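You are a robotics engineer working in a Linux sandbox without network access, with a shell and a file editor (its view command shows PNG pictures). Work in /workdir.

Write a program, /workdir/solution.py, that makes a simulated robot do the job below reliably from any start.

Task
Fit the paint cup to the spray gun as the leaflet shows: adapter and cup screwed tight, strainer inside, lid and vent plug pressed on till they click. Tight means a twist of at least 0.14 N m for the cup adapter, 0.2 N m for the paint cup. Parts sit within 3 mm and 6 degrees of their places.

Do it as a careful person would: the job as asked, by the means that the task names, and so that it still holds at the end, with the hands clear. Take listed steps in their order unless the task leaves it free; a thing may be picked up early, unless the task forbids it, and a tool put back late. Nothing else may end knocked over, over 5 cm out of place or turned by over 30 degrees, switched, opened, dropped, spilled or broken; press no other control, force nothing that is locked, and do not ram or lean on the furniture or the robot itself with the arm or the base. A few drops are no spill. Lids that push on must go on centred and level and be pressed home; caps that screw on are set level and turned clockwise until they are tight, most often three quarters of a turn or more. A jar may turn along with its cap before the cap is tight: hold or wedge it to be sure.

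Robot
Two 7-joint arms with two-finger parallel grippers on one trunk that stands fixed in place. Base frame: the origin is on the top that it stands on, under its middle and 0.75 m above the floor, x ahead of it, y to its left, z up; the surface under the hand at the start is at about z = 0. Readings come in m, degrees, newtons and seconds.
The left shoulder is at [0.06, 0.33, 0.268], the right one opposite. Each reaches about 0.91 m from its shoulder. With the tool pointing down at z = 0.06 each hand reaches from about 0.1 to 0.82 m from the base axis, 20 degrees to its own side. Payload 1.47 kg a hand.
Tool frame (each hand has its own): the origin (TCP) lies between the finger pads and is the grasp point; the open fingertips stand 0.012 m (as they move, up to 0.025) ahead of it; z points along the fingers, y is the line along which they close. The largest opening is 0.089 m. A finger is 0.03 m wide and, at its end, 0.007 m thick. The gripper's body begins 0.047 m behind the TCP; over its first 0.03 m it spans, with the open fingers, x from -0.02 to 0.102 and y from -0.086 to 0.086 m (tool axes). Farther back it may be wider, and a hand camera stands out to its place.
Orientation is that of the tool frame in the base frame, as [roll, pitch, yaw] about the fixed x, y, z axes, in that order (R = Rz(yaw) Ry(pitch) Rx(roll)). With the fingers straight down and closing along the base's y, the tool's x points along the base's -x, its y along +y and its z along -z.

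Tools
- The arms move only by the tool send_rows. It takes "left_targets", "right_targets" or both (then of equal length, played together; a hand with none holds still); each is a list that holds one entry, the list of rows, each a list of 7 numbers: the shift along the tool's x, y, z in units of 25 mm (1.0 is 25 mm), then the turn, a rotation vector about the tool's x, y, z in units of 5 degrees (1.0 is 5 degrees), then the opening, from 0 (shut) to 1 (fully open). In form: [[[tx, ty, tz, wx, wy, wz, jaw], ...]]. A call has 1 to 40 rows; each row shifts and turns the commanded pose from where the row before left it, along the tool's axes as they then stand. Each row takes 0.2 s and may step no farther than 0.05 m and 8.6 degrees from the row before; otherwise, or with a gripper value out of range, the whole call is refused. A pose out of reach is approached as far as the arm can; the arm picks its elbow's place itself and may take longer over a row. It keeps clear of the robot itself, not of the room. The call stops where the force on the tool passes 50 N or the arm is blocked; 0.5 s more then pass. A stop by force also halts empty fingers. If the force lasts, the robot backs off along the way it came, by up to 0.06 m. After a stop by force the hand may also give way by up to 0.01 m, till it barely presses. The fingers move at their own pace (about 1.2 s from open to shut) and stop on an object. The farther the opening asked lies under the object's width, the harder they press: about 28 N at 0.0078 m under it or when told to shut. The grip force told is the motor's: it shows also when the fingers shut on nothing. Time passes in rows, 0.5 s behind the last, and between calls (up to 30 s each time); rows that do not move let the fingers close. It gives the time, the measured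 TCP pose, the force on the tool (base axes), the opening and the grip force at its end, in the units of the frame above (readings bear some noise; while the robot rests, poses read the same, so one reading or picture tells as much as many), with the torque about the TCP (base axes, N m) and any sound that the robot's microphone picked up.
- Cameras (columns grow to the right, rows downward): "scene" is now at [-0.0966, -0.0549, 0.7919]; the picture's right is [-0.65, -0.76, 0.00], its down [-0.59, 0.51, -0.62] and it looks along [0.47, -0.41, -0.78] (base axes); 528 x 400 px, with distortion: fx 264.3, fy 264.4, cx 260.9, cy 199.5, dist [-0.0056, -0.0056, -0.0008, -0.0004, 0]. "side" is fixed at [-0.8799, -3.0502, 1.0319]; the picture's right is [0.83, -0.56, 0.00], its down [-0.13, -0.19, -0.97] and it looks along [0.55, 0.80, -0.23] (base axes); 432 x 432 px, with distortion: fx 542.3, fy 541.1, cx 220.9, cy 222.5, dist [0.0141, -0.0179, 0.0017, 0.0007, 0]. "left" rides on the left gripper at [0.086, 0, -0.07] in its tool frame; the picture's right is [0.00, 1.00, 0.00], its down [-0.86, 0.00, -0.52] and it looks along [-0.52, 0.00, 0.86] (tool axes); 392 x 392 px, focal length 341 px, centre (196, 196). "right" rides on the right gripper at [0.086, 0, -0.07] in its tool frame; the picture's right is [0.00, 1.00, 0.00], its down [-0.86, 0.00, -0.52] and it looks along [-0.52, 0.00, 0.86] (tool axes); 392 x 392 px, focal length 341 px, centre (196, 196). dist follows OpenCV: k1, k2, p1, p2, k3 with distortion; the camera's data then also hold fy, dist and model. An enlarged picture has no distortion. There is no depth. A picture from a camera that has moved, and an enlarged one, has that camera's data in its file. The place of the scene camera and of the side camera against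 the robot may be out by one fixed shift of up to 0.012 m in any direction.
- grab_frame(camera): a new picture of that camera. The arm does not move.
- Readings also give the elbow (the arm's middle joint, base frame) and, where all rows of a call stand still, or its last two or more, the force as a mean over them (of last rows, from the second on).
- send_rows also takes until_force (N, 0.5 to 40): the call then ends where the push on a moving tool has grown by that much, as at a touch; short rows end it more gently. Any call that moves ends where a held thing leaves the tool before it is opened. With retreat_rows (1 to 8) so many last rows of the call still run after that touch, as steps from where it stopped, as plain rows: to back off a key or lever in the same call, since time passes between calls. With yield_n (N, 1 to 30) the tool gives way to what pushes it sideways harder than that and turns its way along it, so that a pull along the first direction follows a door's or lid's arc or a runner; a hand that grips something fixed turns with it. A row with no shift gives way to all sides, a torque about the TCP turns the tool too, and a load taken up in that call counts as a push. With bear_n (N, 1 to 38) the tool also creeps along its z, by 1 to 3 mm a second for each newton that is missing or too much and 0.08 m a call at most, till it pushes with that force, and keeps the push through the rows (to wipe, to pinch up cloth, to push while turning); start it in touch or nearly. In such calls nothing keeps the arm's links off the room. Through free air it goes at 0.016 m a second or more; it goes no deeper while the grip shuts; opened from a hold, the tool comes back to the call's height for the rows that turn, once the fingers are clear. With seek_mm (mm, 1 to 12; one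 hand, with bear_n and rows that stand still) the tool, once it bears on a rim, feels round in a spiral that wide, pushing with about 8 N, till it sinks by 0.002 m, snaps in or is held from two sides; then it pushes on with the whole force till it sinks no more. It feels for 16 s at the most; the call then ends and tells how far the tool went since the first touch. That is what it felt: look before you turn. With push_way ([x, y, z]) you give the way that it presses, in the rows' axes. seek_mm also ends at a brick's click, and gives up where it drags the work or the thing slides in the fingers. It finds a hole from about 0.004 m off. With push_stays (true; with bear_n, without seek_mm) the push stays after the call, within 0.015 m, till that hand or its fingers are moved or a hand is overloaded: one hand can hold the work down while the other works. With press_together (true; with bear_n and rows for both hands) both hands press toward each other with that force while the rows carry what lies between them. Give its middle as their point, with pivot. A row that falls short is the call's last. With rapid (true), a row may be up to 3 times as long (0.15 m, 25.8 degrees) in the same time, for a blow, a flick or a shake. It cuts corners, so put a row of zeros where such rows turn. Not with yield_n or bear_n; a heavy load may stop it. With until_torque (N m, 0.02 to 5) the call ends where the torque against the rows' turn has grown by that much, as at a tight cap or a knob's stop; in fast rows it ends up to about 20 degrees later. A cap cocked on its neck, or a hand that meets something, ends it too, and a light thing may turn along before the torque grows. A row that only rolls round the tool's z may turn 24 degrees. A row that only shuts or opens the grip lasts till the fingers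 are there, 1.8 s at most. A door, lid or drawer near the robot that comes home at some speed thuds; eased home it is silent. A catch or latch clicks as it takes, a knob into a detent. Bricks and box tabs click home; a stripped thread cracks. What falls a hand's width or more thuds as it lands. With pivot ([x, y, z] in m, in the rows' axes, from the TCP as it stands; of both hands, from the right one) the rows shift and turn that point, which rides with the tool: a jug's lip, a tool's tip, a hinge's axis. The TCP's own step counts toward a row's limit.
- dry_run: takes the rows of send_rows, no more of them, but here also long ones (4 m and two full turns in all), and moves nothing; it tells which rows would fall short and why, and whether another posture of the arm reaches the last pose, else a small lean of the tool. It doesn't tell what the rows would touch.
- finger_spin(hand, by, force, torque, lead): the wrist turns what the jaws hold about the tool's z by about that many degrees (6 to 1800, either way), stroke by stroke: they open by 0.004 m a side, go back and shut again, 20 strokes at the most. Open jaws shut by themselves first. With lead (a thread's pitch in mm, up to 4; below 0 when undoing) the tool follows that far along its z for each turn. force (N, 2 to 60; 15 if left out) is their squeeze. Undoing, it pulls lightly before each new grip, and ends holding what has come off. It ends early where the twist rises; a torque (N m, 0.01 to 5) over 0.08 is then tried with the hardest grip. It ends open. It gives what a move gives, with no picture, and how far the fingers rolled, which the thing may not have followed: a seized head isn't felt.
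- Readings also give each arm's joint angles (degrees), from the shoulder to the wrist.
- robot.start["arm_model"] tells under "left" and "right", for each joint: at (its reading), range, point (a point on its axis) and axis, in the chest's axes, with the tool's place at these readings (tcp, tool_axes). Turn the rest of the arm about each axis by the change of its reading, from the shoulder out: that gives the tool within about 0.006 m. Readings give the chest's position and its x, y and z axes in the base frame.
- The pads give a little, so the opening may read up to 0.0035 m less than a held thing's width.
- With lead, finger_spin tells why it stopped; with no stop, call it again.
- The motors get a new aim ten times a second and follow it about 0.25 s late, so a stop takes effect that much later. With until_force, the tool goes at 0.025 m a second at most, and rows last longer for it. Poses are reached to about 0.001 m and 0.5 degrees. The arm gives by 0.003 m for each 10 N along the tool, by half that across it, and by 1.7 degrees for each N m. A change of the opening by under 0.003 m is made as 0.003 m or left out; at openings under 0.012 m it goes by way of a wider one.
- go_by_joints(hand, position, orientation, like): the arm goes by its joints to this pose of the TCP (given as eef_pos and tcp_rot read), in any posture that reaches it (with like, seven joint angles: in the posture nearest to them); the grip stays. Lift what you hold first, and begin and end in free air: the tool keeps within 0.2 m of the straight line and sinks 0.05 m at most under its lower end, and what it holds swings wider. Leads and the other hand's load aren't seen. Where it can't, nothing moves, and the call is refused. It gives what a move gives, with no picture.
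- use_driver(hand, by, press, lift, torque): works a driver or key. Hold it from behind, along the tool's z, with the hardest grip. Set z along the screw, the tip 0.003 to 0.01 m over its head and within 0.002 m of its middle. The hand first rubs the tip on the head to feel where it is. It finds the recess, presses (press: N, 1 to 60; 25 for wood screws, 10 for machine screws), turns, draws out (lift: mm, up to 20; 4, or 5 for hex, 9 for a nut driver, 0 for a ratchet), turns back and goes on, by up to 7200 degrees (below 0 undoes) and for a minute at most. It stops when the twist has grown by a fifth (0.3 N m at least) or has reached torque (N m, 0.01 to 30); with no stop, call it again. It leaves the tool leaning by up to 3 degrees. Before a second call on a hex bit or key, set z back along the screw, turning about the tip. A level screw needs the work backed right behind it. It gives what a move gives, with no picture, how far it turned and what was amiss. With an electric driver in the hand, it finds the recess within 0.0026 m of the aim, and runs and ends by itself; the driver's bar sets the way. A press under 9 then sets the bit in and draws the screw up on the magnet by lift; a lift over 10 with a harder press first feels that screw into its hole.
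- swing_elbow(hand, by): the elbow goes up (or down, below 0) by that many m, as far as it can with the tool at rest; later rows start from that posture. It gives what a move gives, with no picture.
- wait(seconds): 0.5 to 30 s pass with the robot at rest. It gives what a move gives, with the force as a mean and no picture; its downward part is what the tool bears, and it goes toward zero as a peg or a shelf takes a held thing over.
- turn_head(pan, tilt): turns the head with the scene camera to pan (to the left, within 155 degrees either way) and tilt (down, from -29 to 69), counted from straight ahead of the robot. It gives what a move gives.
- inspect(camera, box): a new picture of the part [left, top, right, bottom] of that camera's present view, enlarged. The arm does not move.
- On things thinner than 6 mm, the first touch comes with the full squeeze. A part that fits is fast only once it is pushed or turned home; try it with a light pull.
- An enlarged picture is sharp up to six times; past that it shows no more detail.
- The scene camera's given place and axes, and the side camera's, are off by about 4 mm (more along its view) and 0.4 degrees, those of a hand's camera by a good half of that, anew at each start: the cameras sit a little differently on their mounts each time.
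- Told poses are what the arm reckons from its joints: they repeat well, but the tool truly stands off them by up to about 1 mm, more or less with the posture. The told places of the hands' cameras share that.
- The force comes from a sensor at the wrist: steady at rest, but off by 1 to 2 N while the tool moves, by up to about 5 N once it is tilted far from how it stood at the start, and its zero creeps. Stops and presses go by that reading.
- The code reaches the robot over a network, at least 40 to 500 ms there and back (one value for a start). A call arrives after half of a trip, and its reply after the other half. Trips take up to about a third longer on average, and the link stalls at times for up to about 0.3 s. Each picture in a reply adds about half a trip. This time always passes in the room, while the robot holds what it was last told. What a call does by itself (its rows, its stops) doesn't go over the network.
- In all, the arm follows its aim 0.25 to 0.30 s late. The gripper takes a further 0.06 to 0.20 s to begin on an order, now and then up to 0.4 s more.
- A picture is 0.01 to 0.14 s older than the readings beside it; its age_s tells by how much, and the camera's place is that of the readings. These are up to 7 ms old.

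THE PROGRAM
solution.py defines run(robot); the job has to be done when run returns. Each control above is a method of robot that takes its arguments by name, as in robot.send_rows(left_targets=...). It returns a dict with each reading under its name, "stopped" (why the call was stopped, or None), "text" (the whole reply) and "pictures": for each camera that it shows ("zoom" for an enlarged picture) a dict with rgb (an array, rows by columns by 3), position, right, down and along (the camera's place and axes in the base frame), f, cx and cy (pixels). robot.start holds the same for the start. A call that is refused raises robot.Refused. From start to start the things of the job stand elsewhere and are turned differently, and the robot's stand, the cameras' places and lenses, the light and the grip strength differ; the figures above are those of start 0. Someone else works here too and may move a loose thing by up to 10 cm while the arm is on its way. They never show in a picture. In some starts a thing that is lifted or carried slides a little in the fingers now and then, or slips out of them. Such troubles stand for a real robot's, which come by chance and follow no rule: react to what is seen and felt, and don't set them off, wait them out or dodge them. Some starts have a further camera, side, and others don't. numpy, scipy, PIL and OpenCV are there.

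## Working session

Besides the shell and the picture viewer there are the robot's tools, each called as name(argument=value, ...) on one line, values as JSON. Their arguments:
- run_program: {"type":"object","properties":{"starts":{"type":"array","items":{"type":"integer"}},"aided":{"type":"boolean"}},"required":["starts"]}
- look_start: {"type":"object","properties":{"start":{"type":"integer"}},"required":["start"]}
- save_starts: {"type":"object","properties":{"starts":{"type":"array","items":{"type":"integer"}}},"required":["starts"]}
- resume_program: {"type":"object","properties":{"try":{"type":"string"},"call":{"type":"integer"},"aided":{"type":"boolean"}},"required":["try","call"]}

Start 0 reads:
time: 0.0
left_eef_pos: [0.463, -0.0037, 0.3659]
left_tcp_rot: [180.0, 0.0, -179.9]
left_ft_force: [0.0, 0.0, 0.0]
left_torque: [0.0, 0.0, 0.0]
left_opening: 0.0887
left_grasp_force: 0.0
left_joint angles: [31.4, 10.1, 9.5, 82.1, -1.7, 88.0, -139.1]
left_elbow: [0.1428, 0.269, 0.5469]
right_eef_pos: [0.3786, -0.4256, 0.3278]
right_tcp_rot: [180.0, 0.1, -179.9]
right_ft_force: [0.0, 0.0, 0.0]
right_torque: [0.0, 0.0, 0.0]
right_opening: 0.0887
right_grasp_force: 0.1
right_joint angles: [-57.9, -34.6, 30.2, 126.8, 16.7, 84.2, 145.9]
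right_elbow: [0.0139, -0.207, 0.535]
chest position: [-0.0002, -0.0001, 0.268]
chest axes: [[1.0, 0.0004, 0.0], [-0.0004, 1.0, 0.0], [0.0, 0.0, 1.0]]
head pan, tilt: [-40.9, 51.4]
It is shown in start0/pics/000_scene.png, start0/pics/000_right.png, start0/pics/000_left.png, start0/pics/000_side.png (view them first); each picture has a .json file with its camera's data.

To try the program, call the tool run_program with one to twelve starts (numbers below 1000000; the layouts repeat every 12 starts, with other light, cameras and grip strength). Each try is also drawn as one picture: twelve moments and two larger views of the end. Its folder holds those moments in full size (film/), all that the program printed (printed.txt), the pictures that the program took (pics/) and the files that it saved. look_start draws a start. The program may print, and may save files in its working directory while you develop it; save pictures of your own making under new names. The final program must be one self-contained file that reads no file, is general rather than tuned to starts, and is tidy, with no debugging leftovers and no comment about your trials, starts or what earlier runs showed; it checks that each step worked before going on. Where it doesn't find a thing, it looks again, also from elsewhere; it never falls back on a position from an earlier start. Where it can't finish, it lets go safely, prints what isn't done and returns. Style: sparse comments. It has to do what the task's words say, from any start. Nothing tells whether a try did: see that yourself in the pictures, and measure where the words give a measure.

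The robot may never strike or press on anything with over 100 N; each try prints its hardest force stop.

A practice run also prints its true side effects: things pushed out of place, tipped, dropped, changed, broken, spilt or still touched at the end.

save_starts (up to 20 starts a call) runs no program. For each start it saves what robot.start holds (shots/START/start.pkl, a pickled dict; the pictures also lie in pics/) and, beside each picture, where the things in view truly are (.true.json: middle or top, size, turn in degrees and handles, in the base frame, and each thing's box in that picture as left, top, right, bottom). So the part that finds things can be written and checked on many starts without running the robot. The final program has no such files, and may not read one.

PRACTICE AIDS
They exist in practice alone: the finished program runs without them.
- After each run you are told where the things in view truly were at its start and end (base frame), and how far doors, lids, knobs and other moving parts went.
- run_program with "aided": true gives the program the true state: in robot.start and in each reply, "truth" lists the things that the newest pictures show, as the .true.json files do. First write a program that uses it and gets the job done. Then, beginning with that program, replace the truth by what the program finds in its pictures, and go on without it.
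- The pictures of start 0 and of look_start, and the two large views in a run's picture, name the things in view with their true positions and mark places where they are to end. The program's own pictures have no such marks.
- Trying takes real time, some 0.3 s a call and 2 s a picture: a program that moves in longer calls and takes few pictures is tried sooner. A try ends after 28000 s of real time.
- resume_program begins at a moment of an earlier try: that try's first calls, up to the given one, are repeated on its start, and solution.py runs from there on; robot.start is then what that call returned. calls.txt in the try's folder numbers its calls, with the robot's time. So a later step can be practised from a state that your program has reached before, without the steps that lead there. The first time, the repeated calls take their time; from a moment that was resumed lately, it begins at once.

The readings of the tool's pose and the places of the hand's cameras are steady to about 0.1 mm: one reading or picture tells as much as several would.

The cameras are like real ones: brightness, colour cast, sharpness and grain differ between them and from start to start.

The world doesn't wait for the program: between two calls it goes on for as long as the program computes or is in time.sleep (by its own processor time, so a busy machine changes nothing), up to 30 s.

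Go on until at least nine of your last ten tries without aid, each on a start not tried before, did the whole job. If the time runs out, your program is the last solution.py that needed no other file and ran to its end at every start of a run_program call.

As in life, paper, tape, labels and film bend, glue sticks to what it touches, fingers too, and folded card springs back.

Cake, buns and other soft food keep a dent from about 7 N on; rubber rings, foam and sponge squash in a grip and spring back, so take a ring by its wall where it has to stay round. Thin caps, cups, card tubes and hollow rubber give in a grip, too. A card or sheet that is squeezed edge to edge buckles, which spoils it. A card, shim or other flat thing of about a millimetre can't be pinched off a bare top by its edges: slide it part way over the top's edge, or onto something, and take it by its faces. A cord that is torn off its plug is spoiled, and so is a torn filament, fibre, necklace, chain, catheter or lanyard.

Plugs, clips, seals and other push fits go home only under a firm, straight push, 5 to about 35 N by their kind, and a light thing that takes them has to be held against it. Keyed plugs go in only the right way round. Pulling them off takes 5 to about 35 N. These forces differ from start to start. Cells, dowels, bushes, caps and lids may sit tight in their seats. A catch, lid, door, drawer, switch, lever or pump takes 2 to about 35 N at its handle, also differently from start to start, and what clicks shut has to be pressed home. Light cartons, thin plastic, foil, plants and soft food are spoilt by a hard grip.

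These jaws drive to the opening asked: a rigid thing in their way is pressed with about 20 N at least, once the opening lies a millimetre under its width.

```bash
cd /workdir; ls -laR . | head -60; for f in start0/pics/*.json; do echo $f; cat $f; echo; done; nproc; free -g; python3 -c "import cv2, scipy, numpy; print(cv2.__version__, scipy.__version__, numpy.__version__)"
```

```text
.:
total 16
drwxr-xr-x  4 agent agent 4096 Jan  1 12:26 .
drwxr-xr-x 22 root  root  4096 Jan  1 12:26 ..
drwxr-xr-x  2 agent agent 4096 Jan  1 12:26 pics
drwxr-xr-x  3 agent agent 4096 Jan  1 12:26 start0

./pics:
total 8
drwxr-xr-x 2 agent agent 4096 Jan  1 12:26 .
drwxr-xr-x 4 agent agent 4096 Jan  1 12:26 ..

./start0:
total 12
drwxr-xr-x 3 agent agent 4096 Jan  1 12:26 .
drwxr-xr-x 4 agent agent 4096 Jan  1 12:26 ..
drwxr-xr-x 2 agent agent 4096 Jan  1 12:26 pics

./start0/pics:
total 1128
drwxr-xr-x 2 agent agent   4096 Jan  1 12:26 .
drwxr-xr-x 3 agent agent   4096 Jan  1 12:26 ..
-rw-r--r-- 1 agent agent    195 Jan  1  1970 000_left.json
-rw-r--r-- 1 agent agent 233078 Jan  1  1970 000_left.png
-rw-r--r-- 1 agent agent    196 Jan  1  1970 000_right.json
-rw-r--r-- 1 agent agent 218850 Jan  1  1970 000_right.png
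-rw-r--r-- 1 agent agent    281 Jan  1  1970 000_scene.json
-rw-r--r-- 1 agent agent 349263 Jan  1  1970 000_scene.png
-rw-r--r-- 1 agent agent    277 Jan  1  1970 000_side.json
-rw-r--r-- 1 agent agent 323555 Jan  1  1970 000_side.png
start0/pics/000_left.json
{"position": [0.3762, -0.0043, 0.4361], "right": [-0.0024, 1.0, 0.0008], "down": [0.8565, 0.0017, 0.5162], "along": [0.5162, 0.002, -0.8565], "f": 341.0, "cx": 196.0, "cy": 196.0, "age_s": 0.045}
start0/pics/000_right.json
{"position": [0.2938, -0.4248, 0.3978], "right": [-0.0028, 1.0, 0.0001], "down": [0.8556, 0.0023, 0.5177], "along": [0.5177, 0.0016, -0.8556], "f": 341.0, "cx": 196.0, "cy": 196.0, "age_s": 0.025}
start0/pics/000_scene.json
{"position": [-0.0966, -0.0549, 0.7919], "right": [-0.6541, -0.7564, 0.0], "down": [-0.5912, 0.5113, -0.6237], "along": [0.4718, -0.408, -0.7816], "f": 264.3, "cx": 260.9, "cy": 199.5, "fy": 264.4, "dist": [-0.0056, -0.0056, -0.0008, -0.0004, 0], "model": "radial", "age_s": 0.026}
start0/pics/000_side.json
{"position": [-0.8799, -3.0502, 1.0319], "right": [0.826, -0.5637, 0.0], "down": [-0.1298, -0.1902, -0.9731], "along": [0.5486, 0.8037, -0.2303], "f": 542.3, "cx": 220.9, "cy": 222.5, "fy": 541.1, "dist": [0.0141, -0.0179, 0.0017, 0.0007, 0], "model": "radial", "age_s": 0.033}
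2
               total        used        free      shared  buff/cache   available
Mem:               3           0           3           0           0           3
Swap:              0           0           0
4.12.0 1.16.1 2.3.5
```

View /workdir/start0/pics/000_scene.png

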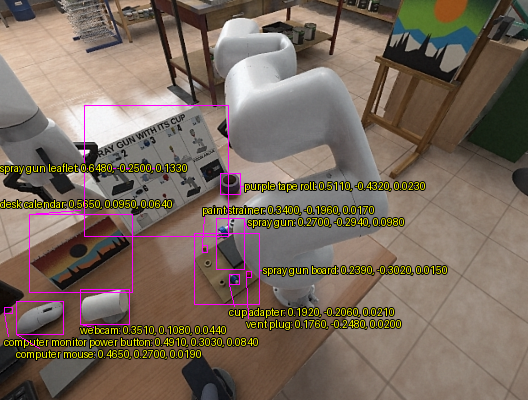

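View /workdir/start0/pics/000_right.png

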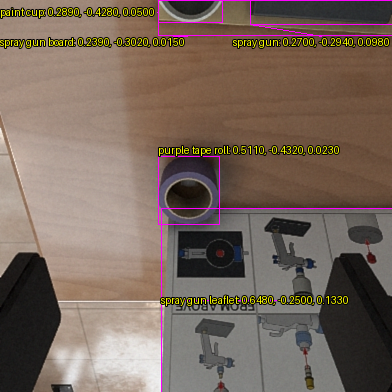

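View /workdir/start0/pics/000_left.png

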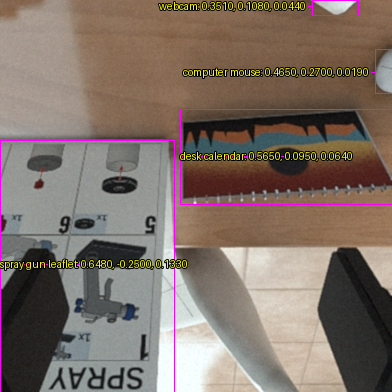

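View /workdir/start0/pics/000_side.png

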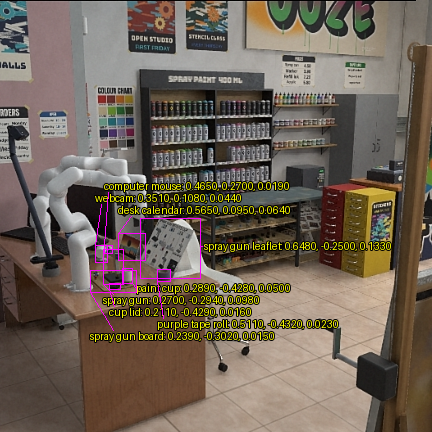

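save_starts(starts=[0,1,2,3,4,5,6,7,8,9,10,11])

```text
shots/0: start.pkl, pics/000_scene.true.json, pics/000_right.true.json, pics/000_left.true.json, pics/000_side.true.json
shots/1: start.pkl, pics/000_scene.true.json, pics/000_right.true.json, pics/000_left.true.json, pics/000_side.true.json
shots/2: start.pkl, pics/000_scene.true.json, pics/000_right.true.json, pics/000_left.true.json, pics/000_side.true.json
shots/3: start.pkl, pics/000_scene.true.json, pics/000_right.true.json, pics/000_left.true.json, pics/000_side.true.json
shots/4: start.pkl, pics/000_scene.true.json, pics/000_right.true.json, pics/000_left.true.json, pics/000_side.true.json
shots/5: start.pkl, pics/000_scene.true.json, pics/000_right.true.json, pics/000_left.true.json, pics/000_side.true.json
shots/6: start.pkl, pics/000_scene.true.json, pics/000_right.true.json, pics/000_left.true.json, pics/000_side.true.json
shots/7: start.pkl, pics/000_scene.true.json, pics/000_right.true.json, pics/000_left.true.json, pics/000_side.true.json
shots/8: start.pkl, pics/000_scene.true.json, pics/000_right.true.json, pics/000_left.true.json, pics/000_side.true.json
shots/9: start.pkl, pics/000_scene.true.json, pics/000_right.true.json, pics/000_left.true.json, pics/000_side.true.json
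shots/10: start.pkl, pics/000_scene.true.json, pics/000_right.true.json, pics/000_left.true.json, pics/000_side.true.json
shots/11: start.pkl, pics/000_scene.true.json, pics/000_right.true.json, pics/000_left.true.json, pics/000_side.true.json
```

```bash
cd /workdir; ls -R shots | head -40
```

```text
shots:
0
1
10
11
2
3
4
5
6
7
8
9

shots/0:
pics
start.pkl

shots/0/pics:
000_left.json
000_left.png
000_left.true.json
000_right.json
000_right.png
000_right.true.json
000_scene.json
000_scene.png
000_scene.true.json
000_side.json
000_side.png
000_side.true.json

shots/1:
pics
start.pkl

shots/1/pics:
000_left.json
000_left.png
000_left.true.json
```

```bash
cd /workdir; cat shots/0/pics/000_side.true.json; echo; cat shots/0/pics/000_scene.true.json; echo; python3 -c "
import pickle
d=pickle.load(open('shots/0/start.pkl','rb'))
for k,v in d.items():
    if k=='pictures':
        for c,p in v.items(): print(c,{a:(b.shape if a=='rgb' else b) for a,b in p.items()})
    else: print(k,v)
"
```

```text
{"time_s": 0.0, "things": [{"name": "spray gun", "centre": [0.27, -0.294, 0.098], "size": [0.146, 0.1, 0.179], "yaw": -93.0, "tilt": 0, "foot_top_z": [0.008, 0.187], "box": [103, 249, 123, 284]}, {"name": "paint strainer", "centre": [0.34, -0.196, 0.017], "size": [0.014, 0.014, 0.033], "yaw": -16.0, "tilt": 0, "foot_top_z": [0.0, 0.033]}, {"name": "cup adapter", "centre": [0.192, -0.206, 0.021], "size": [0.025, 0.025, 0.033], "yaw": 1.0, "tilt": 90, "foot_top_z": [0.008, 0.033]}, {"name": "paint cup", "centre": [0.289, -0.428, 0.05], "size": [0.056, 0.056, 0.084], "yaw": -93.0, "tilt": 0, "foot_top_z": [0.008, 0.092], "box": [122, 268, 132, 283]}, {"name": "cup lid", "centre": [0.211, -0.429, 0.016], "size": [0.061, 0.061, 0.015], "yaw": 168.0, "tilt": 0, "foot_top_z": [0.008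, 0.023], "box": [109, 283, 120, 289]}, {"name": "vent plug", "centre": [0.176, -0.248, 0.02], "size": [0.015, 0.015, 0.019], "yaw": -93.0, "tilt": 0, "foot_top_z": [0.01, 0.029]}, {"name": "purple tape roll", "centre": [0.511, -0.432, 0.023], "size": [0.074, 0.07, 0.045], "yaw": 90.0, "tilt": 0, "foot_top_z": [0.0, 0.045], "box": [157, 269, 170, 281]}, {"name": "desk calendar", "centre": [0.565, 0.095, 0.064], "size": [0.23, 0.09, 0.128], "yaw": 94.0, "tilt": 0, "foot_top_z": [0.0, 0.128], "box": [118, 233, 145, 260]}, {"name": "webcam", "centre": [0.351, 0.108, 0.044], "size": [0.113, 0.097, 0.089], "yaw": 90.0, "tilt": 0, "foot_top_z": [0.0, 0.089], "box": [95, 245, 107, 262]}, {"name": "spray gun board", "centre": [0.239, -0.302, 0.015], "size": [0.31, 0.18, 0.029], "yaw": -93.0, "tilt": 0, "foot_top_z": [0.0, 0.029], "box": [90, 270, 136, 292]}, {"name": "spray gun leaflet", "centre": [0.648, -0.25, 0.133], "size": [0.42, 0.193, 0.265], "yaw": -90.0, "tilt": 0, "foot_top_z": [0.0, 0.265], "box": [140, 218, 200, 278]}, {"name": "computer monitor power button", "centre": [0.491, 0.303, 0.084], "handles": [[0.487, 0.302, 0.084]], "moves": "slides", "axis": [0.98, 0.17, 0.0], "now": -0.0, "shut_open": [0.0, 0.004]}, {"name": "computer mouse", "centre": [0.465, 0.27, 0.019], "size": [0.063, 0.112, 0.038], "yaw": 170.0, "tilt": 0, "foot_top_z": [0.0, 0.038], "box": [104, 245, 112, 253]}]}
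{"time_s": 0.0, "things": [{"name": "spray gun", "centre": [0.27, -0.294, 0.098], "size": [0.146, 0.1, 0.179], "yaw": -93.0, "tilt": 0, "foot_top_z": [0.008, 0.187], "box": [216, 218, 244, 269]}, {"name": "paint strainer", "centre": [0.34, -0.196, 0.017], "size": [0.014, 0.014, 0.033], "yaw": -16.0, "tilt": 0, "foot_top_z": [0.0, 0.033], "box": [202, 245, 207, 252]}, {"name": "cup adapter", "centre": [0.192, -0.206, 0.021], "size": [0.025, 0.025, 0.033], "yaw": 1.0, "tilt": 90, "foot_top_z": [0.008, 0.033], "box": [229, 274, 239, 284]}, {"name": "paint cup", "centre": [0.289, -0.428, 0.05], "size": [0.056, 0.056, 0.084], "yaw": -93.0, "tilt": 0, "foot_top_z": [0.008, 0.092]}, {"name": "cup lid", "centre": [0.211, -0.429, 0.016], "size": [0.061, 0.061, 0.015], "yaw": 168.0, "tilt": 0, "foot_top_z": [0.008, 0.023]}, {"name": "vent plug", "centre": [0.176, -0.248, 0.02], "size": [0.015, 0.015, 0.019], "yaw": -93.0, "tilt": 0, "foot_top_z": [0.01, 0.029], "box": [246, 271, 251, 277]}, {"name": "purple tape roll", "centre": [0.511, -0.432, 0.023], "size": [0.074, 0.07, 0.045], "yaw": 90.0, "tilt": 0, "foot_top_z": [0.0, 0.045], "box": [220, 173, 240, 194]}, {"name": "desk calendar", "centre": [0.565, 0.095, 0.064], "size": [0.23, 0.09, 0.128], "yaw": 94.0, "tilt": 0, "foot_top_z": [0.0, 0.128], "box": [29, 214, 132, 292]}, {"name": "webcam", "centre": [0.351, 0.108, 0.044], "size": [0.113, 0.097, 0.089], "yaw": 90.0, "tilt": 0, "foot_top_z": [0.0, 0.089], "box": [80, 289, 129, 324]}, {"name": "spray gun board", "centre": [0.239, -0.302, 0.015], "size": [0.31, 0.18, 0.029], "yaw": -93.0, "tilt": 0, "foot_top_z": [0.0, 0.029], "box": [194, 233, 259, 304]}, {"name": "spray gun leaflet", "centre": [0.648, -0.25, 0.133], "size": [0.42, 0.193, 0.265], "yaw": -90.0, "tilt": 0, "foot_top_z":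 [0.0, 0.265], "box": [84, 105, 228, 236]}, {"name": "computer monitor power button", "centre": [0.491, 0.303, 0.084], "handles": [[0.487, 0.302, 0.084]], "moves": "slides", "axis": [0.98, 0.17, 0.0], "now": -0.0, "shut_open": [0.0, 0.004], "box": [4, 307, 12, 313]}, {"name": "computer mouse", "centre": [0.465, 0.27, 0.019], "size": [0.063, 0.112, 0.038], "yaw": 170.0, "tilt": 0, "foot_top_z": [0.0, 0.038], "box": [16, 301, 63, 334]}]}
stopped None
text time: 0.0
left_eef_pos: [0.463, -0.0037, 0.3659]
left_tcp_rot: [180.0, 0.0, -179.9]
left_ft_force: [0.0, 0.0, 0.0]
left_torque: [0.0, 0.0, 0.0]
left_opening: 0.0887
left_grasp_force: 0.0
left_joint angles: [31.4, 10.1, 9.5, 82.1, -1.7, 88.0, -139.1]
left_elbow: [0.1428, 0.269, 0.5469]
right_eef_pos: [0.3786, -0.4256, 0.3278]
right_tcp_rot: [180.0, 0.1, -179.9]
right_ft_force: [0.0, 0.0, 0.0]
right_torque: [0.0, 0.0, 0.0]
right_opening: 0.0887
right_grasp_force: 0.1
right_joint angles: [-57.9, -34.6, 30.2, 126.8, 16.7, 84.2, 145.9]
right_elbow: [0.0139, -0.207, 0.535]
chest position: [-0.0002, -0.0001, 0.268]
chest axes: [[1.0, 0.0004, 0.0], [-0.0004, 1.0, 0.0], [0.0, 0.0, 1.0]]
head pan, tilt: [-40.9, 51.4]
time 0.0
left_eef_pos [0.463, -0.0037, 0.3659]
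left_tcp_rot [180.0, 0.0, -179.9]
left_ft_force [0.0, 0.0, 0.0]
left_torque [0.0, 0.0, 0.0]
left_opening 0.0887
left_grasp_force 0.0
left_joint angles [31.4, 10.1, 9.5, 82.1, -1.7, 88.0, -139.1]
left_elbow [0.1428, 0.269, 0.5469]
right_eef_pos [0.3786, -0.4256, 0.3278]
right_tcp_rot [180.0, 0.1, -179.9]
right_ft_force [0.0, 0.0, 0.0]
right_torque [0.0, 0.0, 0.0]
right_opening 0.0887
right_grasp_force 0.1
right_joint angles [-57.9, -34.6, 30.2, 126.8, 16.7, 84.2, 145.9]
right_elbow [0.0139, -0.207, 0.535]
chest position [-0.0002, -0.0001, 0.268]
chest axes [[1.0, 0.0004, 0.0], [-0.0004, 1.0, 0.0], [0.0, 0.0, 1.0]]
head pan, tilt [-40.9, 51.4]
scene {'position': array([-0.0966, -0.0549,  0.7919]), 'right': array([-0.6541, -0.7564,  0.    ]), 'down': array([-0.5912,  0.5113, -0.6237]), 'along': array([ 0.4718, -0.408 , -0.7816]), 'f': 264.3, 'cx': 260.9, 'cy': 199.5, 'fy': 264.4, 'dist': array([-0.0056, -0.0056, -0.0008, -0.0004,  0.    ]), 'model': 'radial', 'age_s': 0.026, 'rgb': (400, 528, 3)}
right {'position': array([ 0.2938, -0.4248,  0.3978]), 'right': array([-2.8e-03,  1.0e+00,  1.0e-04]), 'down': array([0.8556, 0.0023, 0.5177]), 'along': array([ 0.5177,  0.0016, -0.8556]), 'f': 341.0, 'cx': 196.0, 'cy': 196.0, 'age_s': 0.025, 'rgb': (392, 392, 3)}
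left {'position': array([ 0.3762, -0.0043,  0.4361]), 'right': array([-2.4e-03,  1.0e+00,  8.0e-04]), 'down': array([0.8565, 0.0017, 0.5162]), 'along': array([ 0.5162,  0.002 , -0.8565]), 'f': 341.0, 'cx': 196.0, 'cy': 196.0, 'age_s': 0.045, 'rgb': (392, 392, 3)}
side {'position': array([-0.8799, -3.0502,  1.0319]), 'right': array([ 0.826 , -0.5637,  0.    ]), 'down': array([-0.1298, -0.1902, -0.9731]), 'along': array([ 0.5486,  0.8037, -0.2303]), 'f': 542.3, 'cx': 220.9, 'cy': 222.5, 'fy': 541.1, 'dist': array([ 0.0141, -0.0179,  0.0017,  0.0007,  0.    ]), 'model': 'radial', 'age_s': 0.033, 'rgb': (432, 432, 3)}
arm_model {'left': {'at': [31.42, 10.08, 9.47, 82.1, -1.66, 88.0, -139.14], 'range': [[-175.0, 175.0], [-116.0, 118.0], [-175.0, 175.0], [-3.0, 181.0], [-175.0, 175.0], [-95.0, 178.0], [-175.0, 175.0]], 'point': [[0.06, 0.33, 0.0], [0.06, 0.33, 0.0], [0.1038, 0.3033, 0.2885], [0.1428, 0.2693, 0.2795], [0.4054, 0.0456, 0.3447], [0.4054, 0.0456, 0.3447], [0.4629, -0.004, 0.2477]], 'axis': [[0.0, 0.0, -1.0], [0.5213, 0.8534, 0.0], [-0.1493, 0.0912, -0.9846], [0.6524, 0.7574, -0.0288], [-0.7565, 0.653, 0.0355], [0.6534, 0.757, 0.0002], [0.0003, -0.0005, 1.0]], 'slides': [False, False, False, False, False, False, False], 'tcp': [0.4629, -0.004, 0.0979], 'tool_axes': [[-1.0, -0.001, 0.0003], [-0.001, 1.0, 0.0005], [-0.0003, 0.0005, -1.0]]}, 'right': {'at': [-57.94, -34.58, 30.24, 126.79, 16.71, 84.16, 145.9], 'range': [[-175.0, 175.0], [-116.0, 118.0], [-175.0, 175.0], [-3.0, 181.0], [-175.0, 175.0], [-95.0, 178.0], [-175.0, 175.0]], 'point': [[0.06, -0.33, 0.0], [0.06, -0.33, 0.0], [-0.0283, -0.1891, 0.2413], [0.014, -0.2067, 0.267], [0.315, -0.3831, 0.3065], [0.315, -0.3831, 0.3065], [0.3781, -0.4257, 0.2095]], 'axis': [[0.0, 0.0, 1.0], [0.8475, 0.5308, 0.0], [-0.3013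, 0.481, 0.8234], [0.5121, 0.81, -0.2858], [0.8246, -0.5567, -0.1005], [0.5596, 0.8288, 0.0003], [0.0012, -0.0004, -1.0]], 'slides': [False, False, False, False, False, False, False], 'tcp': [0.3783, -0.4257, 0.0597], 'tool_axes': [[-1.0, -0.0012, -0.0012], [-0.0012, 1.0, -0.0004], [0.0012, -0.0004, -1.0]]}}
```

```bash
cd /workdir; mkdir -p dev; python3 -c "
import cv2,numpy as np
ims=[cv2.imread(f'shots/{i}/pics/000_scene.png') for i in range(12)]
print([i.shape for i in ims])
ims=[cv2.resize(i,(528,400)) for i in ims]
cv2.imwrite('dev/m0.png',np.vstack([np.hstack(ims[r*3:r*3+3]) for r in range(2)]))
cv2.imwrite('dev/m1.png',np.vstack([np.hstack(ims[r*3:r*3+3]) for r in range(2,4)]))
"
```

```text
[(400, 528, 3), (400, 528, 3), (400, 528, 3), (400, 528, 3), (400, 528, 3), (400, 528, 3), (400, 528, 3), (400, 528, 3), (400, 528, 3), (400, 528, 3), (400, 528, 3), (400, 528, 3)]
```

View /workdir/dev/m0.png

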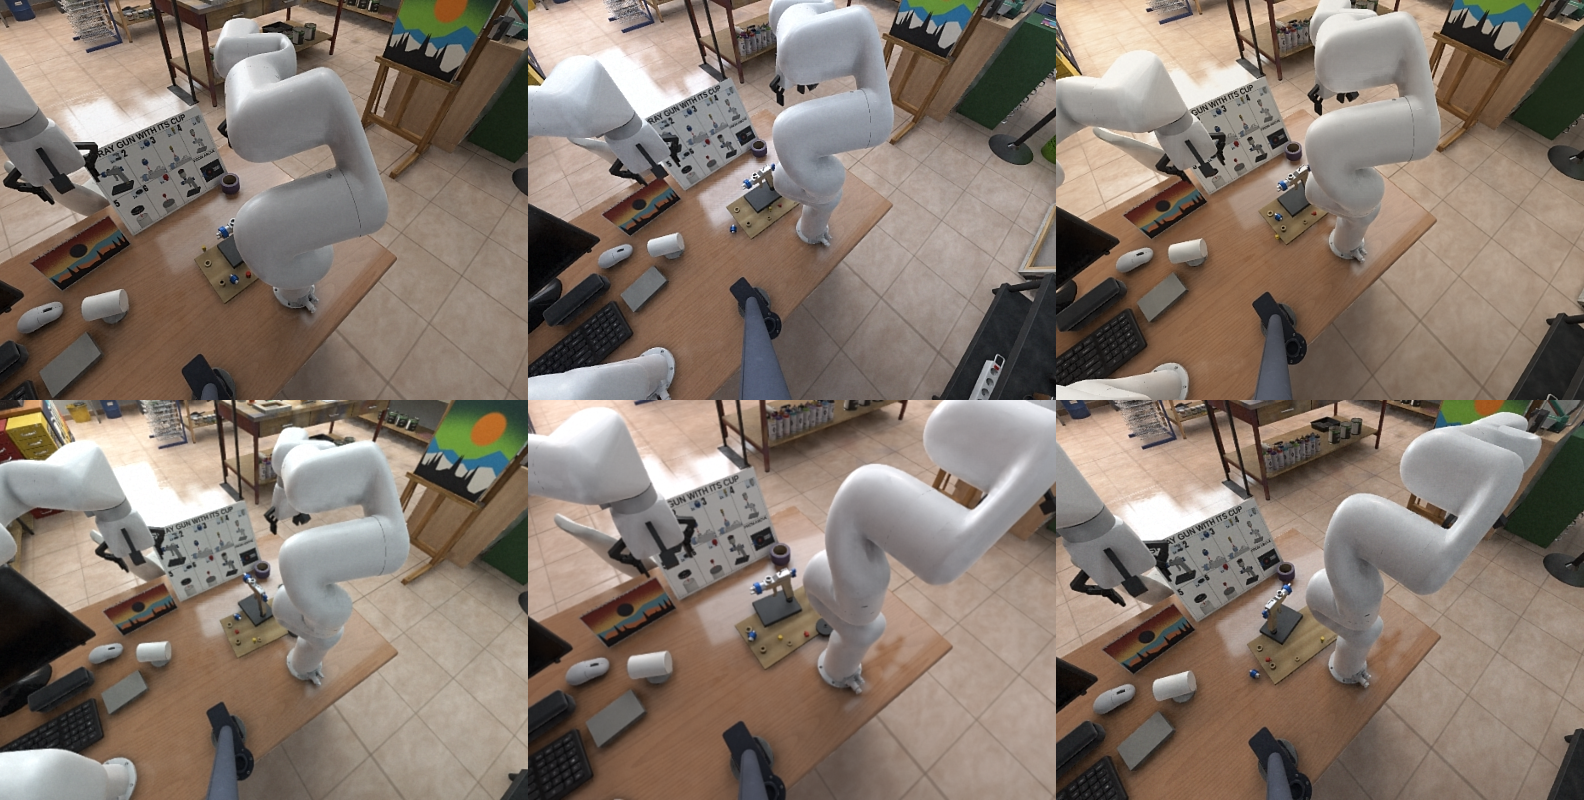

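View /workdir/dev/m1.png

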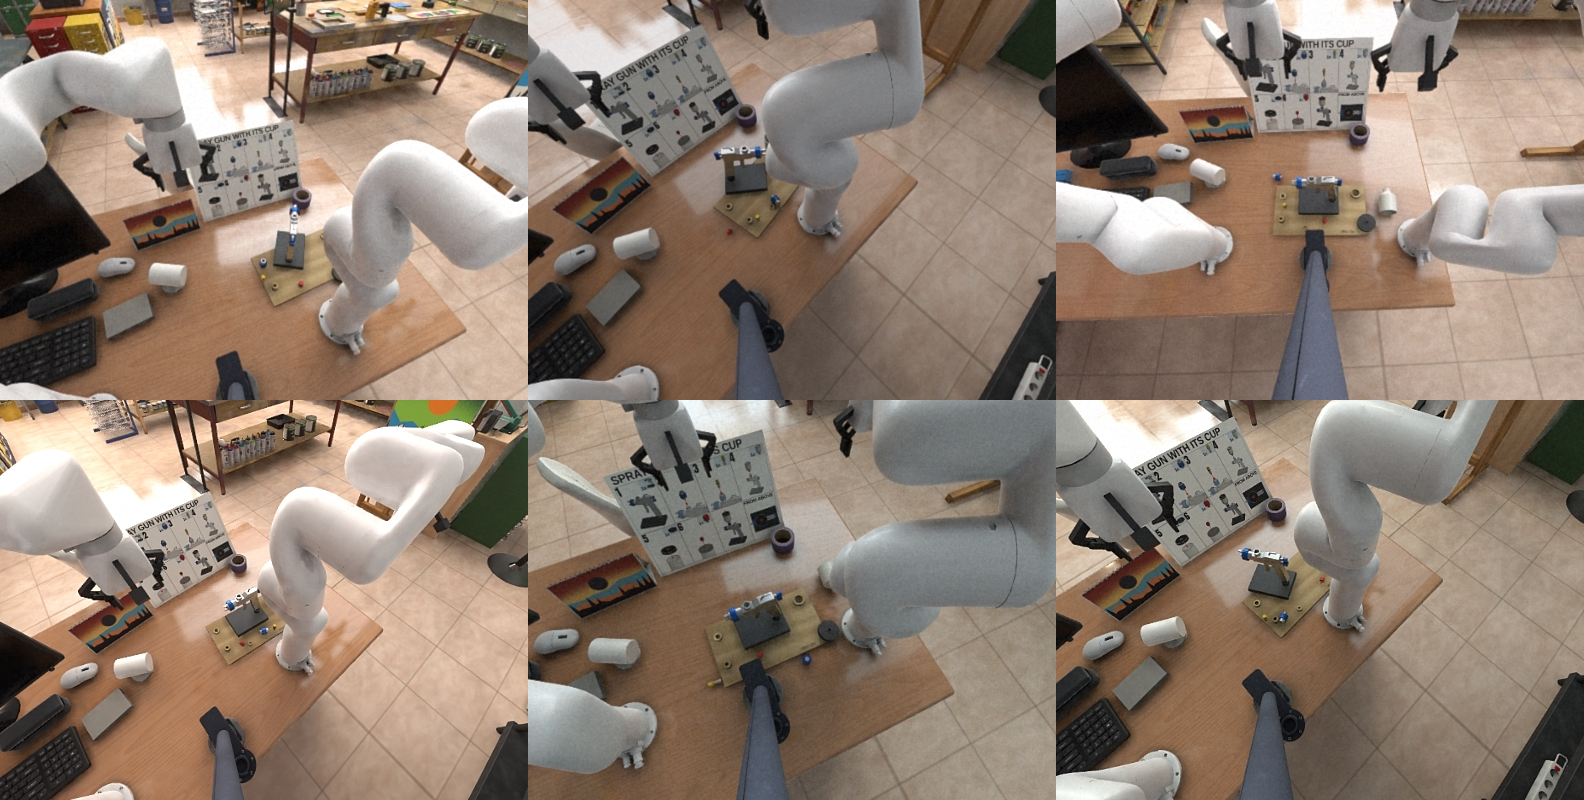

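```bash
cd /workdir; cat > dev/lay.py <<'E'
import json,glob,pickle,sys
for i in map(int,sys.argv[1:]):
    th={}
    for f in glob.glob(f'shots/{i}/pics/*.true.json'):
        for t in json.load(open(f))['things']: th[t['name']]=t
    d=pickle.load(open(f'shots/{i}/start.pkl','rb'))
    print('==',i,'L',d['left_eef_pos'],d['left_tcp_rot'],'R',d['right_eef_pos'],d['right_tcp_rot'],'chest',d['chest position'],d['head pan, tilt'],list(d['pictures']))
    for n,t in th.items():
        if 'size' in t: print('   ',n,t['centre'],t['size'],t.get('yaw'),t.get('tilt'),t.get('foot_top_z'))
E
python3 dev/lay.py 0 1 2 3 4 5 6 7 8 9 10 11
```

```text
== 0 L [0.463, -0.0037, 0.3659] [180.0, 0.0, -179.9] R [0.3786, -0.4256, 0.3278] [180.0, 0.1, -179.9] chest [-0.0002, -0.0001, 0.268] [-40.9, 51.4] ['scene', 'right', 'left', 'side']
    spray gun [0.27, -0.294, 0.098] [0.146, 0.1, 0.179] -93.0 0 [0.008, 0.187]
    paint strainer [0.34, -0.196, 0.017] [0.014, 0.014, 0.033] -16.0 0 [0.0, 0.033]
    cup adapter [0.192, -0.206, 0.021] [0.025, 0.025, 0.033] 1.0 90 [0.008, 0.033]
    paint cup [0.289, -0.428, 0.05] [0.056, 0.056, 0.084] -93.0 0 [0.008, 0.092]
    cup lid [0.211, -0.429, 0.016] [0.061, 0.061, 0.015] 168.0 0 [0.008, 0.023]
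    vent plug [0.176, -0.248, 0.02] [0.015, 0.015, 0.019] -93.0 0 [0.01, 0.029]
    purple tape roll [0.511, -0.432, 0.023] [0.074, 0.07, 0.045] 90.0 0 [0.0, 0.045]
    desk calendar [0.565, 0.095, 0.064] [0.23, 0.09, 0.128] 94.0 0 [0.0, 0.128]
    webcam [0.351, 0.108, 0.044] [0.113, 0.097, 0.089] 90.0 0 [0.0, 0.089]
    spray gun board [0.239, -0.302, 0.015] [0.31, 0.18, 0.029] -93.0 0 [0.0, 0.029]
    spray gun leaflet [0.648, -0.25, 0.133] [0.42, 0.193, 0.265] -90.0 0 [0.0, 0.265]
    computer mouse [0.465, 0.27, 0.019] [0.063, 0.112, 0.038] 170.0 0 [0.0, 0.038]
== 1 L [0.3904, -0.0294, 0.3176] [-179.9, 0.0, -179.9] R [0.3843, -0.5131, 0.3243] [180.0, 0.0, -179.9] chest [-0.0, 0.0002, 0.2679] [-43.0, 59.8] ['scene', 'right', 'left', 'side']
    spray gun [0.299, -0.279, 0.098] [0.146, 0.1, 0.179] -93.0 0 [0.008, 0.187]
    cup adapter [0.262, -0.102, 0.013] [0.025, 0.025, 0.033] 51.0 90 [-0.003, 0.028]
    paint cup [0.318, -0.413, 0.05] [0.056, 0.056, 0.084] -93.0 0 [0.008, 0.092]
    cup lid [0.188, -0.434, 0.013] [0.061, 0.061, 0.015] 64.0 11 [-0.001, 0.027]
    webcam [0.351, 0.108, 0.044] [0.113, 0.097, 0.089] 90.0 0 [0.0, 0.089]
    purple tape roll [0.511, -0.432, 0.023] [0.074, 0.07, 0.045] 90.0 0 [0.0, 0.045]
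    desk calendar [0.565, 0.095, 0.064] [0.23, 0.09, 0.128] 94.0 0 [0.0, 0.128]
    spray gun board [0.269, -0.287, 0.015] [0.31, 0.18, 0.029] -93.0 0 [0.0, 0.029]
    spray gun leaflet [0.649, -0.262, 0.133] [0.42, 0.193, 0.265] -90.0 0 [0.0, 0.265]
    portable hard drive [0.29, 0.24, 0.011] [0.125, 0.08, 0.022] 98.0 0 [0.0, 0.022]
    computer mouse [0.465, 0.27, 0.019] [0.063, 0.112, 0.038] 170.0 0 [0.0, 0.038]
== 2 L [0.3843, -0.0726, 0.3052] [179.9, -0.1, -180.0] R [0.3831, -0.5138, 0.2964] [-180.0, 0.1, 180.0] chest [-0.0, 0.0001, 0.2681] [-39.6, 58.3] ['scene', 'right', 'left', 'side']
    spray gun [0.308, -0.3, 0.098] [0.146, 0.1, 0.179] -89.0 0 [0.008, 0.187]
    cup adapter [0.285, -0.195, 0.021] [0.025, 0.025, 0.033] 10.0 90 [0.008, 0.033]
    paint cup [0.336, -0.432, 0.05] [0.056, 0.056, 0.084] -89.0 0 [0.008, 0.092]
    cup lid [0.196, -0.406, 0.016] [0.061, 0.061, 0.015] 116.0 0 [0.008, 0.023]
    purple tape roll [0.511, -0.432, 0.023] [0.074, 0.07, 0.045] 90.0 0 [0.0, 0.045]
    webcam [0.351, 0.108, 0.044] [0.113, 0.097, 0.089] 90.0 0 [0.0, 0.089]
    desk calendar [0.565, 0.095, 0.064] [0.23, 0.09, 0.128] 94.0 0 [0.0, 0.128]
    spray gun board [0.278, -0.31, 0.015] [0.31, 0.18, 0.029] -89.0 0 [0.0, 0.029]
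    spray gun leaflet [0.648, -0.25, 0.133] [0.42, 0.193, 0.265] -90.0 0 [0.0, 0.265]
    portable hard drive [0.29, 0.24, 0.011] [0.125, 0.08, 0.022] 98.0 0 [0.0, 0.022]
== 3 L [0.463, -0.0035, 0.3449] [-180.0, 0.0, -180.0] R [0.4311, -0.4738, 0.3002] [-180.0, 0.0, -179.9] chest [-0.0, -0.0, 0.268] [-31.5, 54.4] ['scene', 'right', 'left', 'side']
    spray gun [0.349, -0.299, 0.098] [0.146, 0.1, 0.179] -177.0 0 [0.008, 0.187]
    cup adapter [0.345, -0.211, 0.021] [0.025, 0.025, 0.033] -64.0 90 [0.005, 0.036]
    paint cup [0.325, -0.419, 0.05] [0.056, 0.056, 0.084] -94.0 0 [0.008, 0.092]
    cup lid [0.18, -0.379, 0.015] [0.061, 0.061, 0.015] -32.0 15 [-0.003, 0.033]
    purple tape roll [0.511, -0.432, 0.023] [0.074, 0.07, 0.045] 90.0 0 [0.0, 0.045]
    desk calendar [0.565, 0.095, 0.064] [0.23, 0.09, 0.128] 94.0 0 [0.0, 0.128]
    webcam [0.351, 0.108, 0.044] [0.113, 0.097, 0.089] 90.0 0 [0.0, 0.089]
    spray gun leaflet [0.648, -0.25, 0.133] [0.42, 0.193, 0.265] -90.0 0 [0.0, 0.265]
    spray gun board [0.279, -0.293, 0.015] [0.31, 0.18, 0.029] -94.0 0 [0.0, 0.029]
    computer mouse [0.465, 0.27, 0.019] [0.063, 0.112, 0.038] 170.0 0 [0.0, 0.038]
    portable hard drive [0.29, 0.24, 0.011] [0.125, 0.08, 0.022] 98.0 0 [0.0, 0.022]
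== 4 L [0.3866, -0.061, 0.3398] [-180.0, 0.0, 180.0] R [0.0687, -0.7305, 0.3567] [-180.0, 0.0, -180.0] chest [-0.0, 0.0, 0.2679] [-35.6, 55.5] ['scene', 'right', 'left', 'side']
    spray gun [0.332, -0.289, 0.098] [0.146, 0.1, 0.179] -98.0 0 [0.008, 0.187]
    paint strainer [0.224, -0.234, 0.025] [0.014, 0.014, 0.033] 41.0 0 [0.008, 0.041]
    cup adapter [0.283, -0.171, 0.021] [0.025, 0.025, 0.033] 147.0 90 [0.008, 0.033]
    paint cup [0.284, -0.433, 0.036] [0.056, 0.056, 0.084] -92.0 90 [0.008, 0.064]
    cup lid [0.181, -0.376, 0.016] [0.061, 0.061, 0.015] -34.0 0 [0.008, 0.023]
    vent plug [0.196, -0.312, 0.016] [0.015, 0.015, 0.019] -48.0 90 [0.008, 0.023]
    webcam [0.351, 0.108, 0.044] [0.113, 0.097, 0.089] 90.0 0 [0.0, 0.089]
    desk calendar [0.565, 0.095, 0.064] [0.23, 0.09, 0.128] 94.0 0 [0.0, 0.128]
    spray gun leaflet [0.648, -0.25, 0.133] [0.42, 0.193, 0.265] -90.0 0 [0.0, 0.265]
    spray gun board [0.267, -0.302, 0.015] [0.31, 0.18, 0.029] -90.0 0 [0.0, 0.029]
== 5 L [0.3911, -0.0036, 0.3909] [-179.9, 0.0, -180.0] R [0.0686, -0.7303, 0.331] [-180.0, 0.0, -180.0] chest [0.0001, -0.0001, 0.2679] [-42.9, 54.2] ['scene', 'right', 'left', 'side']
    spray gun [0.331, -0.27, 0.098] [0.146, 0.1, 0.179] 106.0 0 [0.008, 0.187]
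    cup adapter [0.242, -0.086, 0.012] [0.025, 0.025, 0.033] 109.0 92 [-0.006, 0.031]
    paint cup [0.303, -0.577, 0.028] [0.056, 0.056, 0.084] 92.0 90 [0.0, 0.056]
    webcam [0.351, 0.108, 0.044] [0.113, 0.097, 0.089] 90.0 0 [0.0, 0.089]
    desk calendar [0.565, 0.095, 0.064] [0.23, 0.09, 0.128] 94.0 0 [0.0, 0.128]
== 6 L [0.3915, -0.015, 0.381] [179.9, 0.0, -180.0] R [0.0684, -0.7302, 0.3032] [-180.0, 0.0, 180.0] chest [0.0001, -0.0002, 0.2681] [-20.9, 48.2] ['scene', 'right', 'left', 'side']
    spray gun [0.326, -0.292, 0.098] [0.146, 0.1, 0.179] 150.0 0 [0.008, 0.187]
    paint strainer [0.249, -0.163, 0.025] [0.014, 0.014, 0.033] -134.0 0 [0.008, 0.041]
    cup adapter [0.3, -0.183, 0.027] [0.025, 0.025, 0.033] -86.0 0 [0.01, 0.043]
    paint cup [0.34, -0.574, 0.028] [0.056, 0.056, 0.084] 95.0 90 [-0.01, 0.066]
    cup lid [0.183, -0.409, 0.016] [0.061, 0.061, 0.015] -149.0 0 [0.008, 0.023]
    vent plug [0.194, -0.268, 0.02] [0.015, 0.015, 0.019] -86.0 0 [0.01, 0.029]
    webcam [0.351, 0.108, 0.044] [0.113, 0.097, 0.089] 90.0 0 [0.0, 0.089]
    desk calendar [0.565, 0.095, 0.064] [0.23, 0.09, 0.128] 94.0 0 [0.0, 0.128]
== 7 L [0.4625, -0.011, 0.3623] [180.0, 0.0, 180.0] R [0.3658, -0.48, 0.3993] [180.0, 0.0, 180.0] chest [0.0002, 0.0, 0.2681] [-44.9, 64.2] ['scene', 'right', 'left', 'side']
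    spray gun [0.312, -0.261, 0.098] [0.146, 0.1, 0.179] 52.0 0 [0.008, 0.188]
    paint strainer [0.178, -0.188, 0.025] [0.014, 0.014, 0.033] -24.0 0 [0.008, 0.041]
    cup adapter [0.188, -0.27, 0.021] [0.025, 0.025, 0.033] -6.0 90 [0.008, 0.033]
    paint cup [0.328, -0.397, 0.05] [0.056, 0.056, 0.084] -81.0 0 [0.008, 0.092]
    cup lid [0.21, -0.416, 0.016] [0.061, 0.061, 0.015] 91.0 0 [0.008, 0.023]
    vent plug [0.213, -0.099, 0.007] [0.015, 0.015, 0.019] -63.0 55 [-0.005, 0.02]
    desk calendar [0.565, 0.095, 0.064] [0.23, 0.09, 0.128] 94.0 0 [0.0, 0.128]
    webcam [0.351, 0.108, 0.044] [0.113, 0.097, 0.089] 90.0 0 [0.0, 0.089]
    purple tape roll [0.511, -0.432, 0.023] [0.074, 0.07, 0.045] 90.0 0 [0.0, 0.045]
    spray gun leaflet [0.648, -0.25, 0.133] [0.42, 0.193, 0.265] -90.0 0 [0.0, 0.265]
    computer mouse [0.465, 0.27, 0.019] [0.063, 0.112, 0.038] 170.0 0 [0.0, 0.038]
== 8 L [0.3793, 0.0983, 0.3748] [180.0, 0.0, -179.9] R [0.331, -0.2099, 0.3741] [-180.0, 0.0, 180.0] chest [0.0, -0.0, 0.268] [-2.0, 68.1] ['scene', 'right', 'left', 'side']
    spray gun [0.2, -0.011, 0.098] [0.146, 0.1, 0.179] -92.0 0 [0.008, 0.187]
    cup adapter [0.296, 0.127, 0.013] [0.025, 0.025, 0.033] -11.0 90 [-0.005, 0.03]
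    paint cup [0.184, -0.246, 0.028] [0.056, 0.056, 0.084] -94.0 90 [-0.01, 0.067]
    cup lid [0.114, -0.17, 0.016] [0.061, 0.061, 0.015] 93.0 0 [0.008, 0.023]
    vent plug [0.124, -0.032, 0.016] [0.015, 0.015, 0.019] -118.0 90 [0.008, 0.023]
    spray gun leaflet [0.598, 0.0, 0.133] [0.42, 0.193, 0.265] -90.0 0 [0.0, 0.265]
    purple tape roll [0.461, -0.182, 0.023] [0.074, 0.07, 0.045] 90.0 0 [0.0, 0.045]
    webcam [0.301, 0.358, 0.044] [0.113, 0.097, 0.089] 90.0 0 [0.0, 0.089]
    desk calendar [0.515, 0.345, 0.064] [0.23, 0.09, 0.128] 94.0 0 [0.0, 0.128]
    spray gun board [0.17, -0.02, 0.015] [0.31, 0.18, 0.029] -92.0 0 [0.0, 0.029]
== 9 L [0.3187, -0.0382, 0.3673] [180.0, 0.0, 180.0] R [0.069, -0.7302, 0.3154] [-180.0, -0.1, -179.9] chest [0.0001, 0.0001, 0.2681] [-40.5, 55.8] ['scene', 'right', 'left', 'side']
    spray gun [0.275, -0.286, 0.098] [0.146, 0.1, 0.179] -97.0 0 [0.008, 0.187]
    cup adapter [0.188, -0.302, 0.021] [0.025, 0.025, 0.033] -103.0 90 [0.008, 0.033]
    paint cup [0.285, -0.421, 0.05] [0.056, 0.056, 0.084] -97.0 0 [0.008, 0.092]
    cup lid [0.187, -0.427, 0.016] [0.061, 0.061, 0.015] -110.0 0 [0.008, 0.023]
    webcam [0.351, 0.108, 0.044] [0.113, 0.097, 0.089] 90.0 0 [0.0, 0.089]
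    desk calendar [0.565, 0.095, 0.064] [0.23, 0.09, 0.128] 94.0 0 [0.0, 0.128]
    spray gun board [0.244, -0.292, 0.015] [0.31, 0.18, 0.029] -97.0 0 [0.0, 0.029]
== 10 L [0.4616, -0.0277, 0.313] [-180.0, 0.0, 180.0] R [0.3597, -0.413, 0.3461] [179.9, 0.1, -180.0] chest [-0.0, -0.0, 0.2679] [-24.1, 65.9] ['scene', 'right', 'left', 'side']
    spray gun [0.18, -0.06, 0.098] [0.146, 0.1, 0.179] -90.0 0 [0.008, 0.187]
    paint strainer [0.082, 0.106, 0.006] [0.014, 0.014, 0.033] -12.0 82 [-0.005, 0.018]
    cup adapter [0.037, -0.139, 0.017] [0.025, 0.025, 0.033] -164.0 180 [0.0, 0.033]
    paint cup [0.225, -0.307, 0.028] [0.056, 0.056, 0.084] -96.0 90 [-0.012, 0.068]
    cup lid [0.087, -0.23, 0.014] [0.061, 0.061, 0.015] 149.0 12 [-0.002, 0.029]
    vent plug [0.101, -0.032, 0.016] [0.015, 0.015, 0.019] -78.0 90 [0.008, 0.023]
    spray gun leaflet [0.548, -0.05, 0.133] [0.42, 0.193, 0.265] -90.0 0 [0.0, 0.265]
    purple tape roll [0.411, -0.232, 0.023] [0.074, 0.07, 0.045] 90.0 0 [0.0, 0.045]
    desk calendar [0.465, 0.295, 0.064] [0.23, 0.09, 0.128] 94.0 0 [0.0, 0.128]
    spray gun board [0.15, -0.07, 0.015] [0.31, 0.18, 0.029] -90.0 0 [0.0, 0.029]
== 11 L [0.3186, -0.0344, 0.3825] [180.0, 0.0, 180.0] R [0.1862, -0.7101, 0.3543] [-180.0, -0.1, 180.0] chest [-0.0, 0.0, 0.2681] [-43.1, 65.1] ['scene', 'right', 'left', 'side']
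    spray gun [0.291, -0.228, 0.098] [0.146, 0.1, 0.179] -147.0 0 [0.008, 0.187]
    paint strainer [0.198, -0.131, 0.025] [0.014, 0.014, 0.033] -47.0 0 [0.008, 0.041]
    cup adapter [0.163, -0.175, 0.021] [0.025, 0.025, 0.033] 113.0 90 [0.008, 0.033]
    paint cup [0.367, -0.497, 0.028] [0.056, 0.056, 0.084] -69.0 90 [-0.01, 0.066]
    cup lid [0.212, -0.411, 0.016] [0.061, 0.061, 0.015] -96.0 0 [0.008, 0.023]
    vent plug [0.177, -0.351, 0.016] [0.015, 0.015, 0.019] -164.0 90 [0.008, 0.023]
    webcam [0.351, 0.108, 0.044] [0.113, 0.097, 0.089] 90.0 0 [0.0, 0.089]
    desk calendar [0.565, 0.095, 0.064] [0.23, 0.09, 0.128] 94.0 0 [0.0, 0.128]
```

```bash
cd /workdir; cat > dev/base.py <<'E'
import numpy as np, cv2, pickle
from scipy.spatial.transform import Rotation as Rot

def rpy(r): return Rot.from_euler('xyz', r, degrees=True).as_matrix()
def Rz(a): return Rot.from_euler('z', a, degrees=True).as_matrix()
def Ry(a): return Rot.from_euler('y', a, degrees=True).as_matrix()
def Rx(a): return Rot.from_euler('x', a, degrees=True).as_matrix()
DOWN = np.diag([-1., 1., -1.])
class Arm:
    def __init__(s, robot, side):
        s.robot, s.side = robot, side
        s.take(robot.start); s.jaw = 1.0
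    def take(s, r):
        s.r = r
        s.p = np.array(r[s.side + '_eef_pos']); s.R = rpy(r[s.side + '_tcp_rot'])
        s.q = r[s.side + '_joint angles']
    def rows(s, p, R, jaw, step=0.04, turn=8.0):
        rv = Rot.from_matrix(s.R.T @ R).as_rotvec()
        n = max(1, int(np.ceil(max(np.linalg.norm(p - s.p) / step, np.degrees(np.linalg.norm(rv)) / turn))))
        out = []; C = s.R.copy(); dR = Rot.from_rotvec(rv / n).as_matrix()
        for i in range(n):
            out.append([*(C.T @ (p - s.p) / n / 0.025), *(np.degrees(rv / n) / 5), jaw]); C = C @ dR
        return [[float(v) for v in r] for r in out]
    def move(s, p, R=None, jaw=None, step=0.04, turn=8.0, **kw):
        if jaw is not None: s.jaw = jaw
        rows = s.rows(np.array(p, float), s.R if R is None else R, s.jaw, step, turn)
        for i in range(0, len(rows), 40):
            r = s.robot.send_rows(**{s.side + '_targets': [rows[i:i + 40]]}, **kw)
            s.take(r)
        return r
E
cat > solution.py <<'E'
import sys, os
print(os.getcwd(), sys.version)
exec(open('/workdir/dev/base.py').read())
def run(robot):
    print([a for a in dir(robot) if not a.startswith('__')])
    A = Arm(robot, 'right'); L = Arm(robot, 'left')
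    r = L.move([0.35, 0.2, 0.45])
    print(r['text']); print(r.keys(), list(r['pictures']))
    r = A.move([0.42, -0.25, 0.33], Ry(-25) @ DOWN)
    print(r['text'])
    r = robot.grab_frame(camera='right'); print(r['text'])
    r = robot.inspect(camera='right', box=[0,0,392,392]); print(r['text']); print({k:(v.shape if k=='rgb' else v) for k,v in r['pictures']['zoom'].items()})
    for b in ([0,0,196,196],[196,0,392,196],[0,196,196,392],[196,196,392,392]):
        r = robot.inspect(camera='right', box=b); print(r['text']); print({k:(v.shape if k=='rgb' else v) for k,v in r['pictures']['zoom'].items()})
    r = A.move([0.30, -0.30, 0.33], Ry(30) @ DOWN)
    print(r['text'])
    r = robot.grab_frame(camera='right')
    for b in ([0,0,196,196],[196,0,392,196],[0,196,196,392],[196,196,392,392]):
        r = robot.inspect(camera='right', box=b)
E
```

```text
(no output)
```

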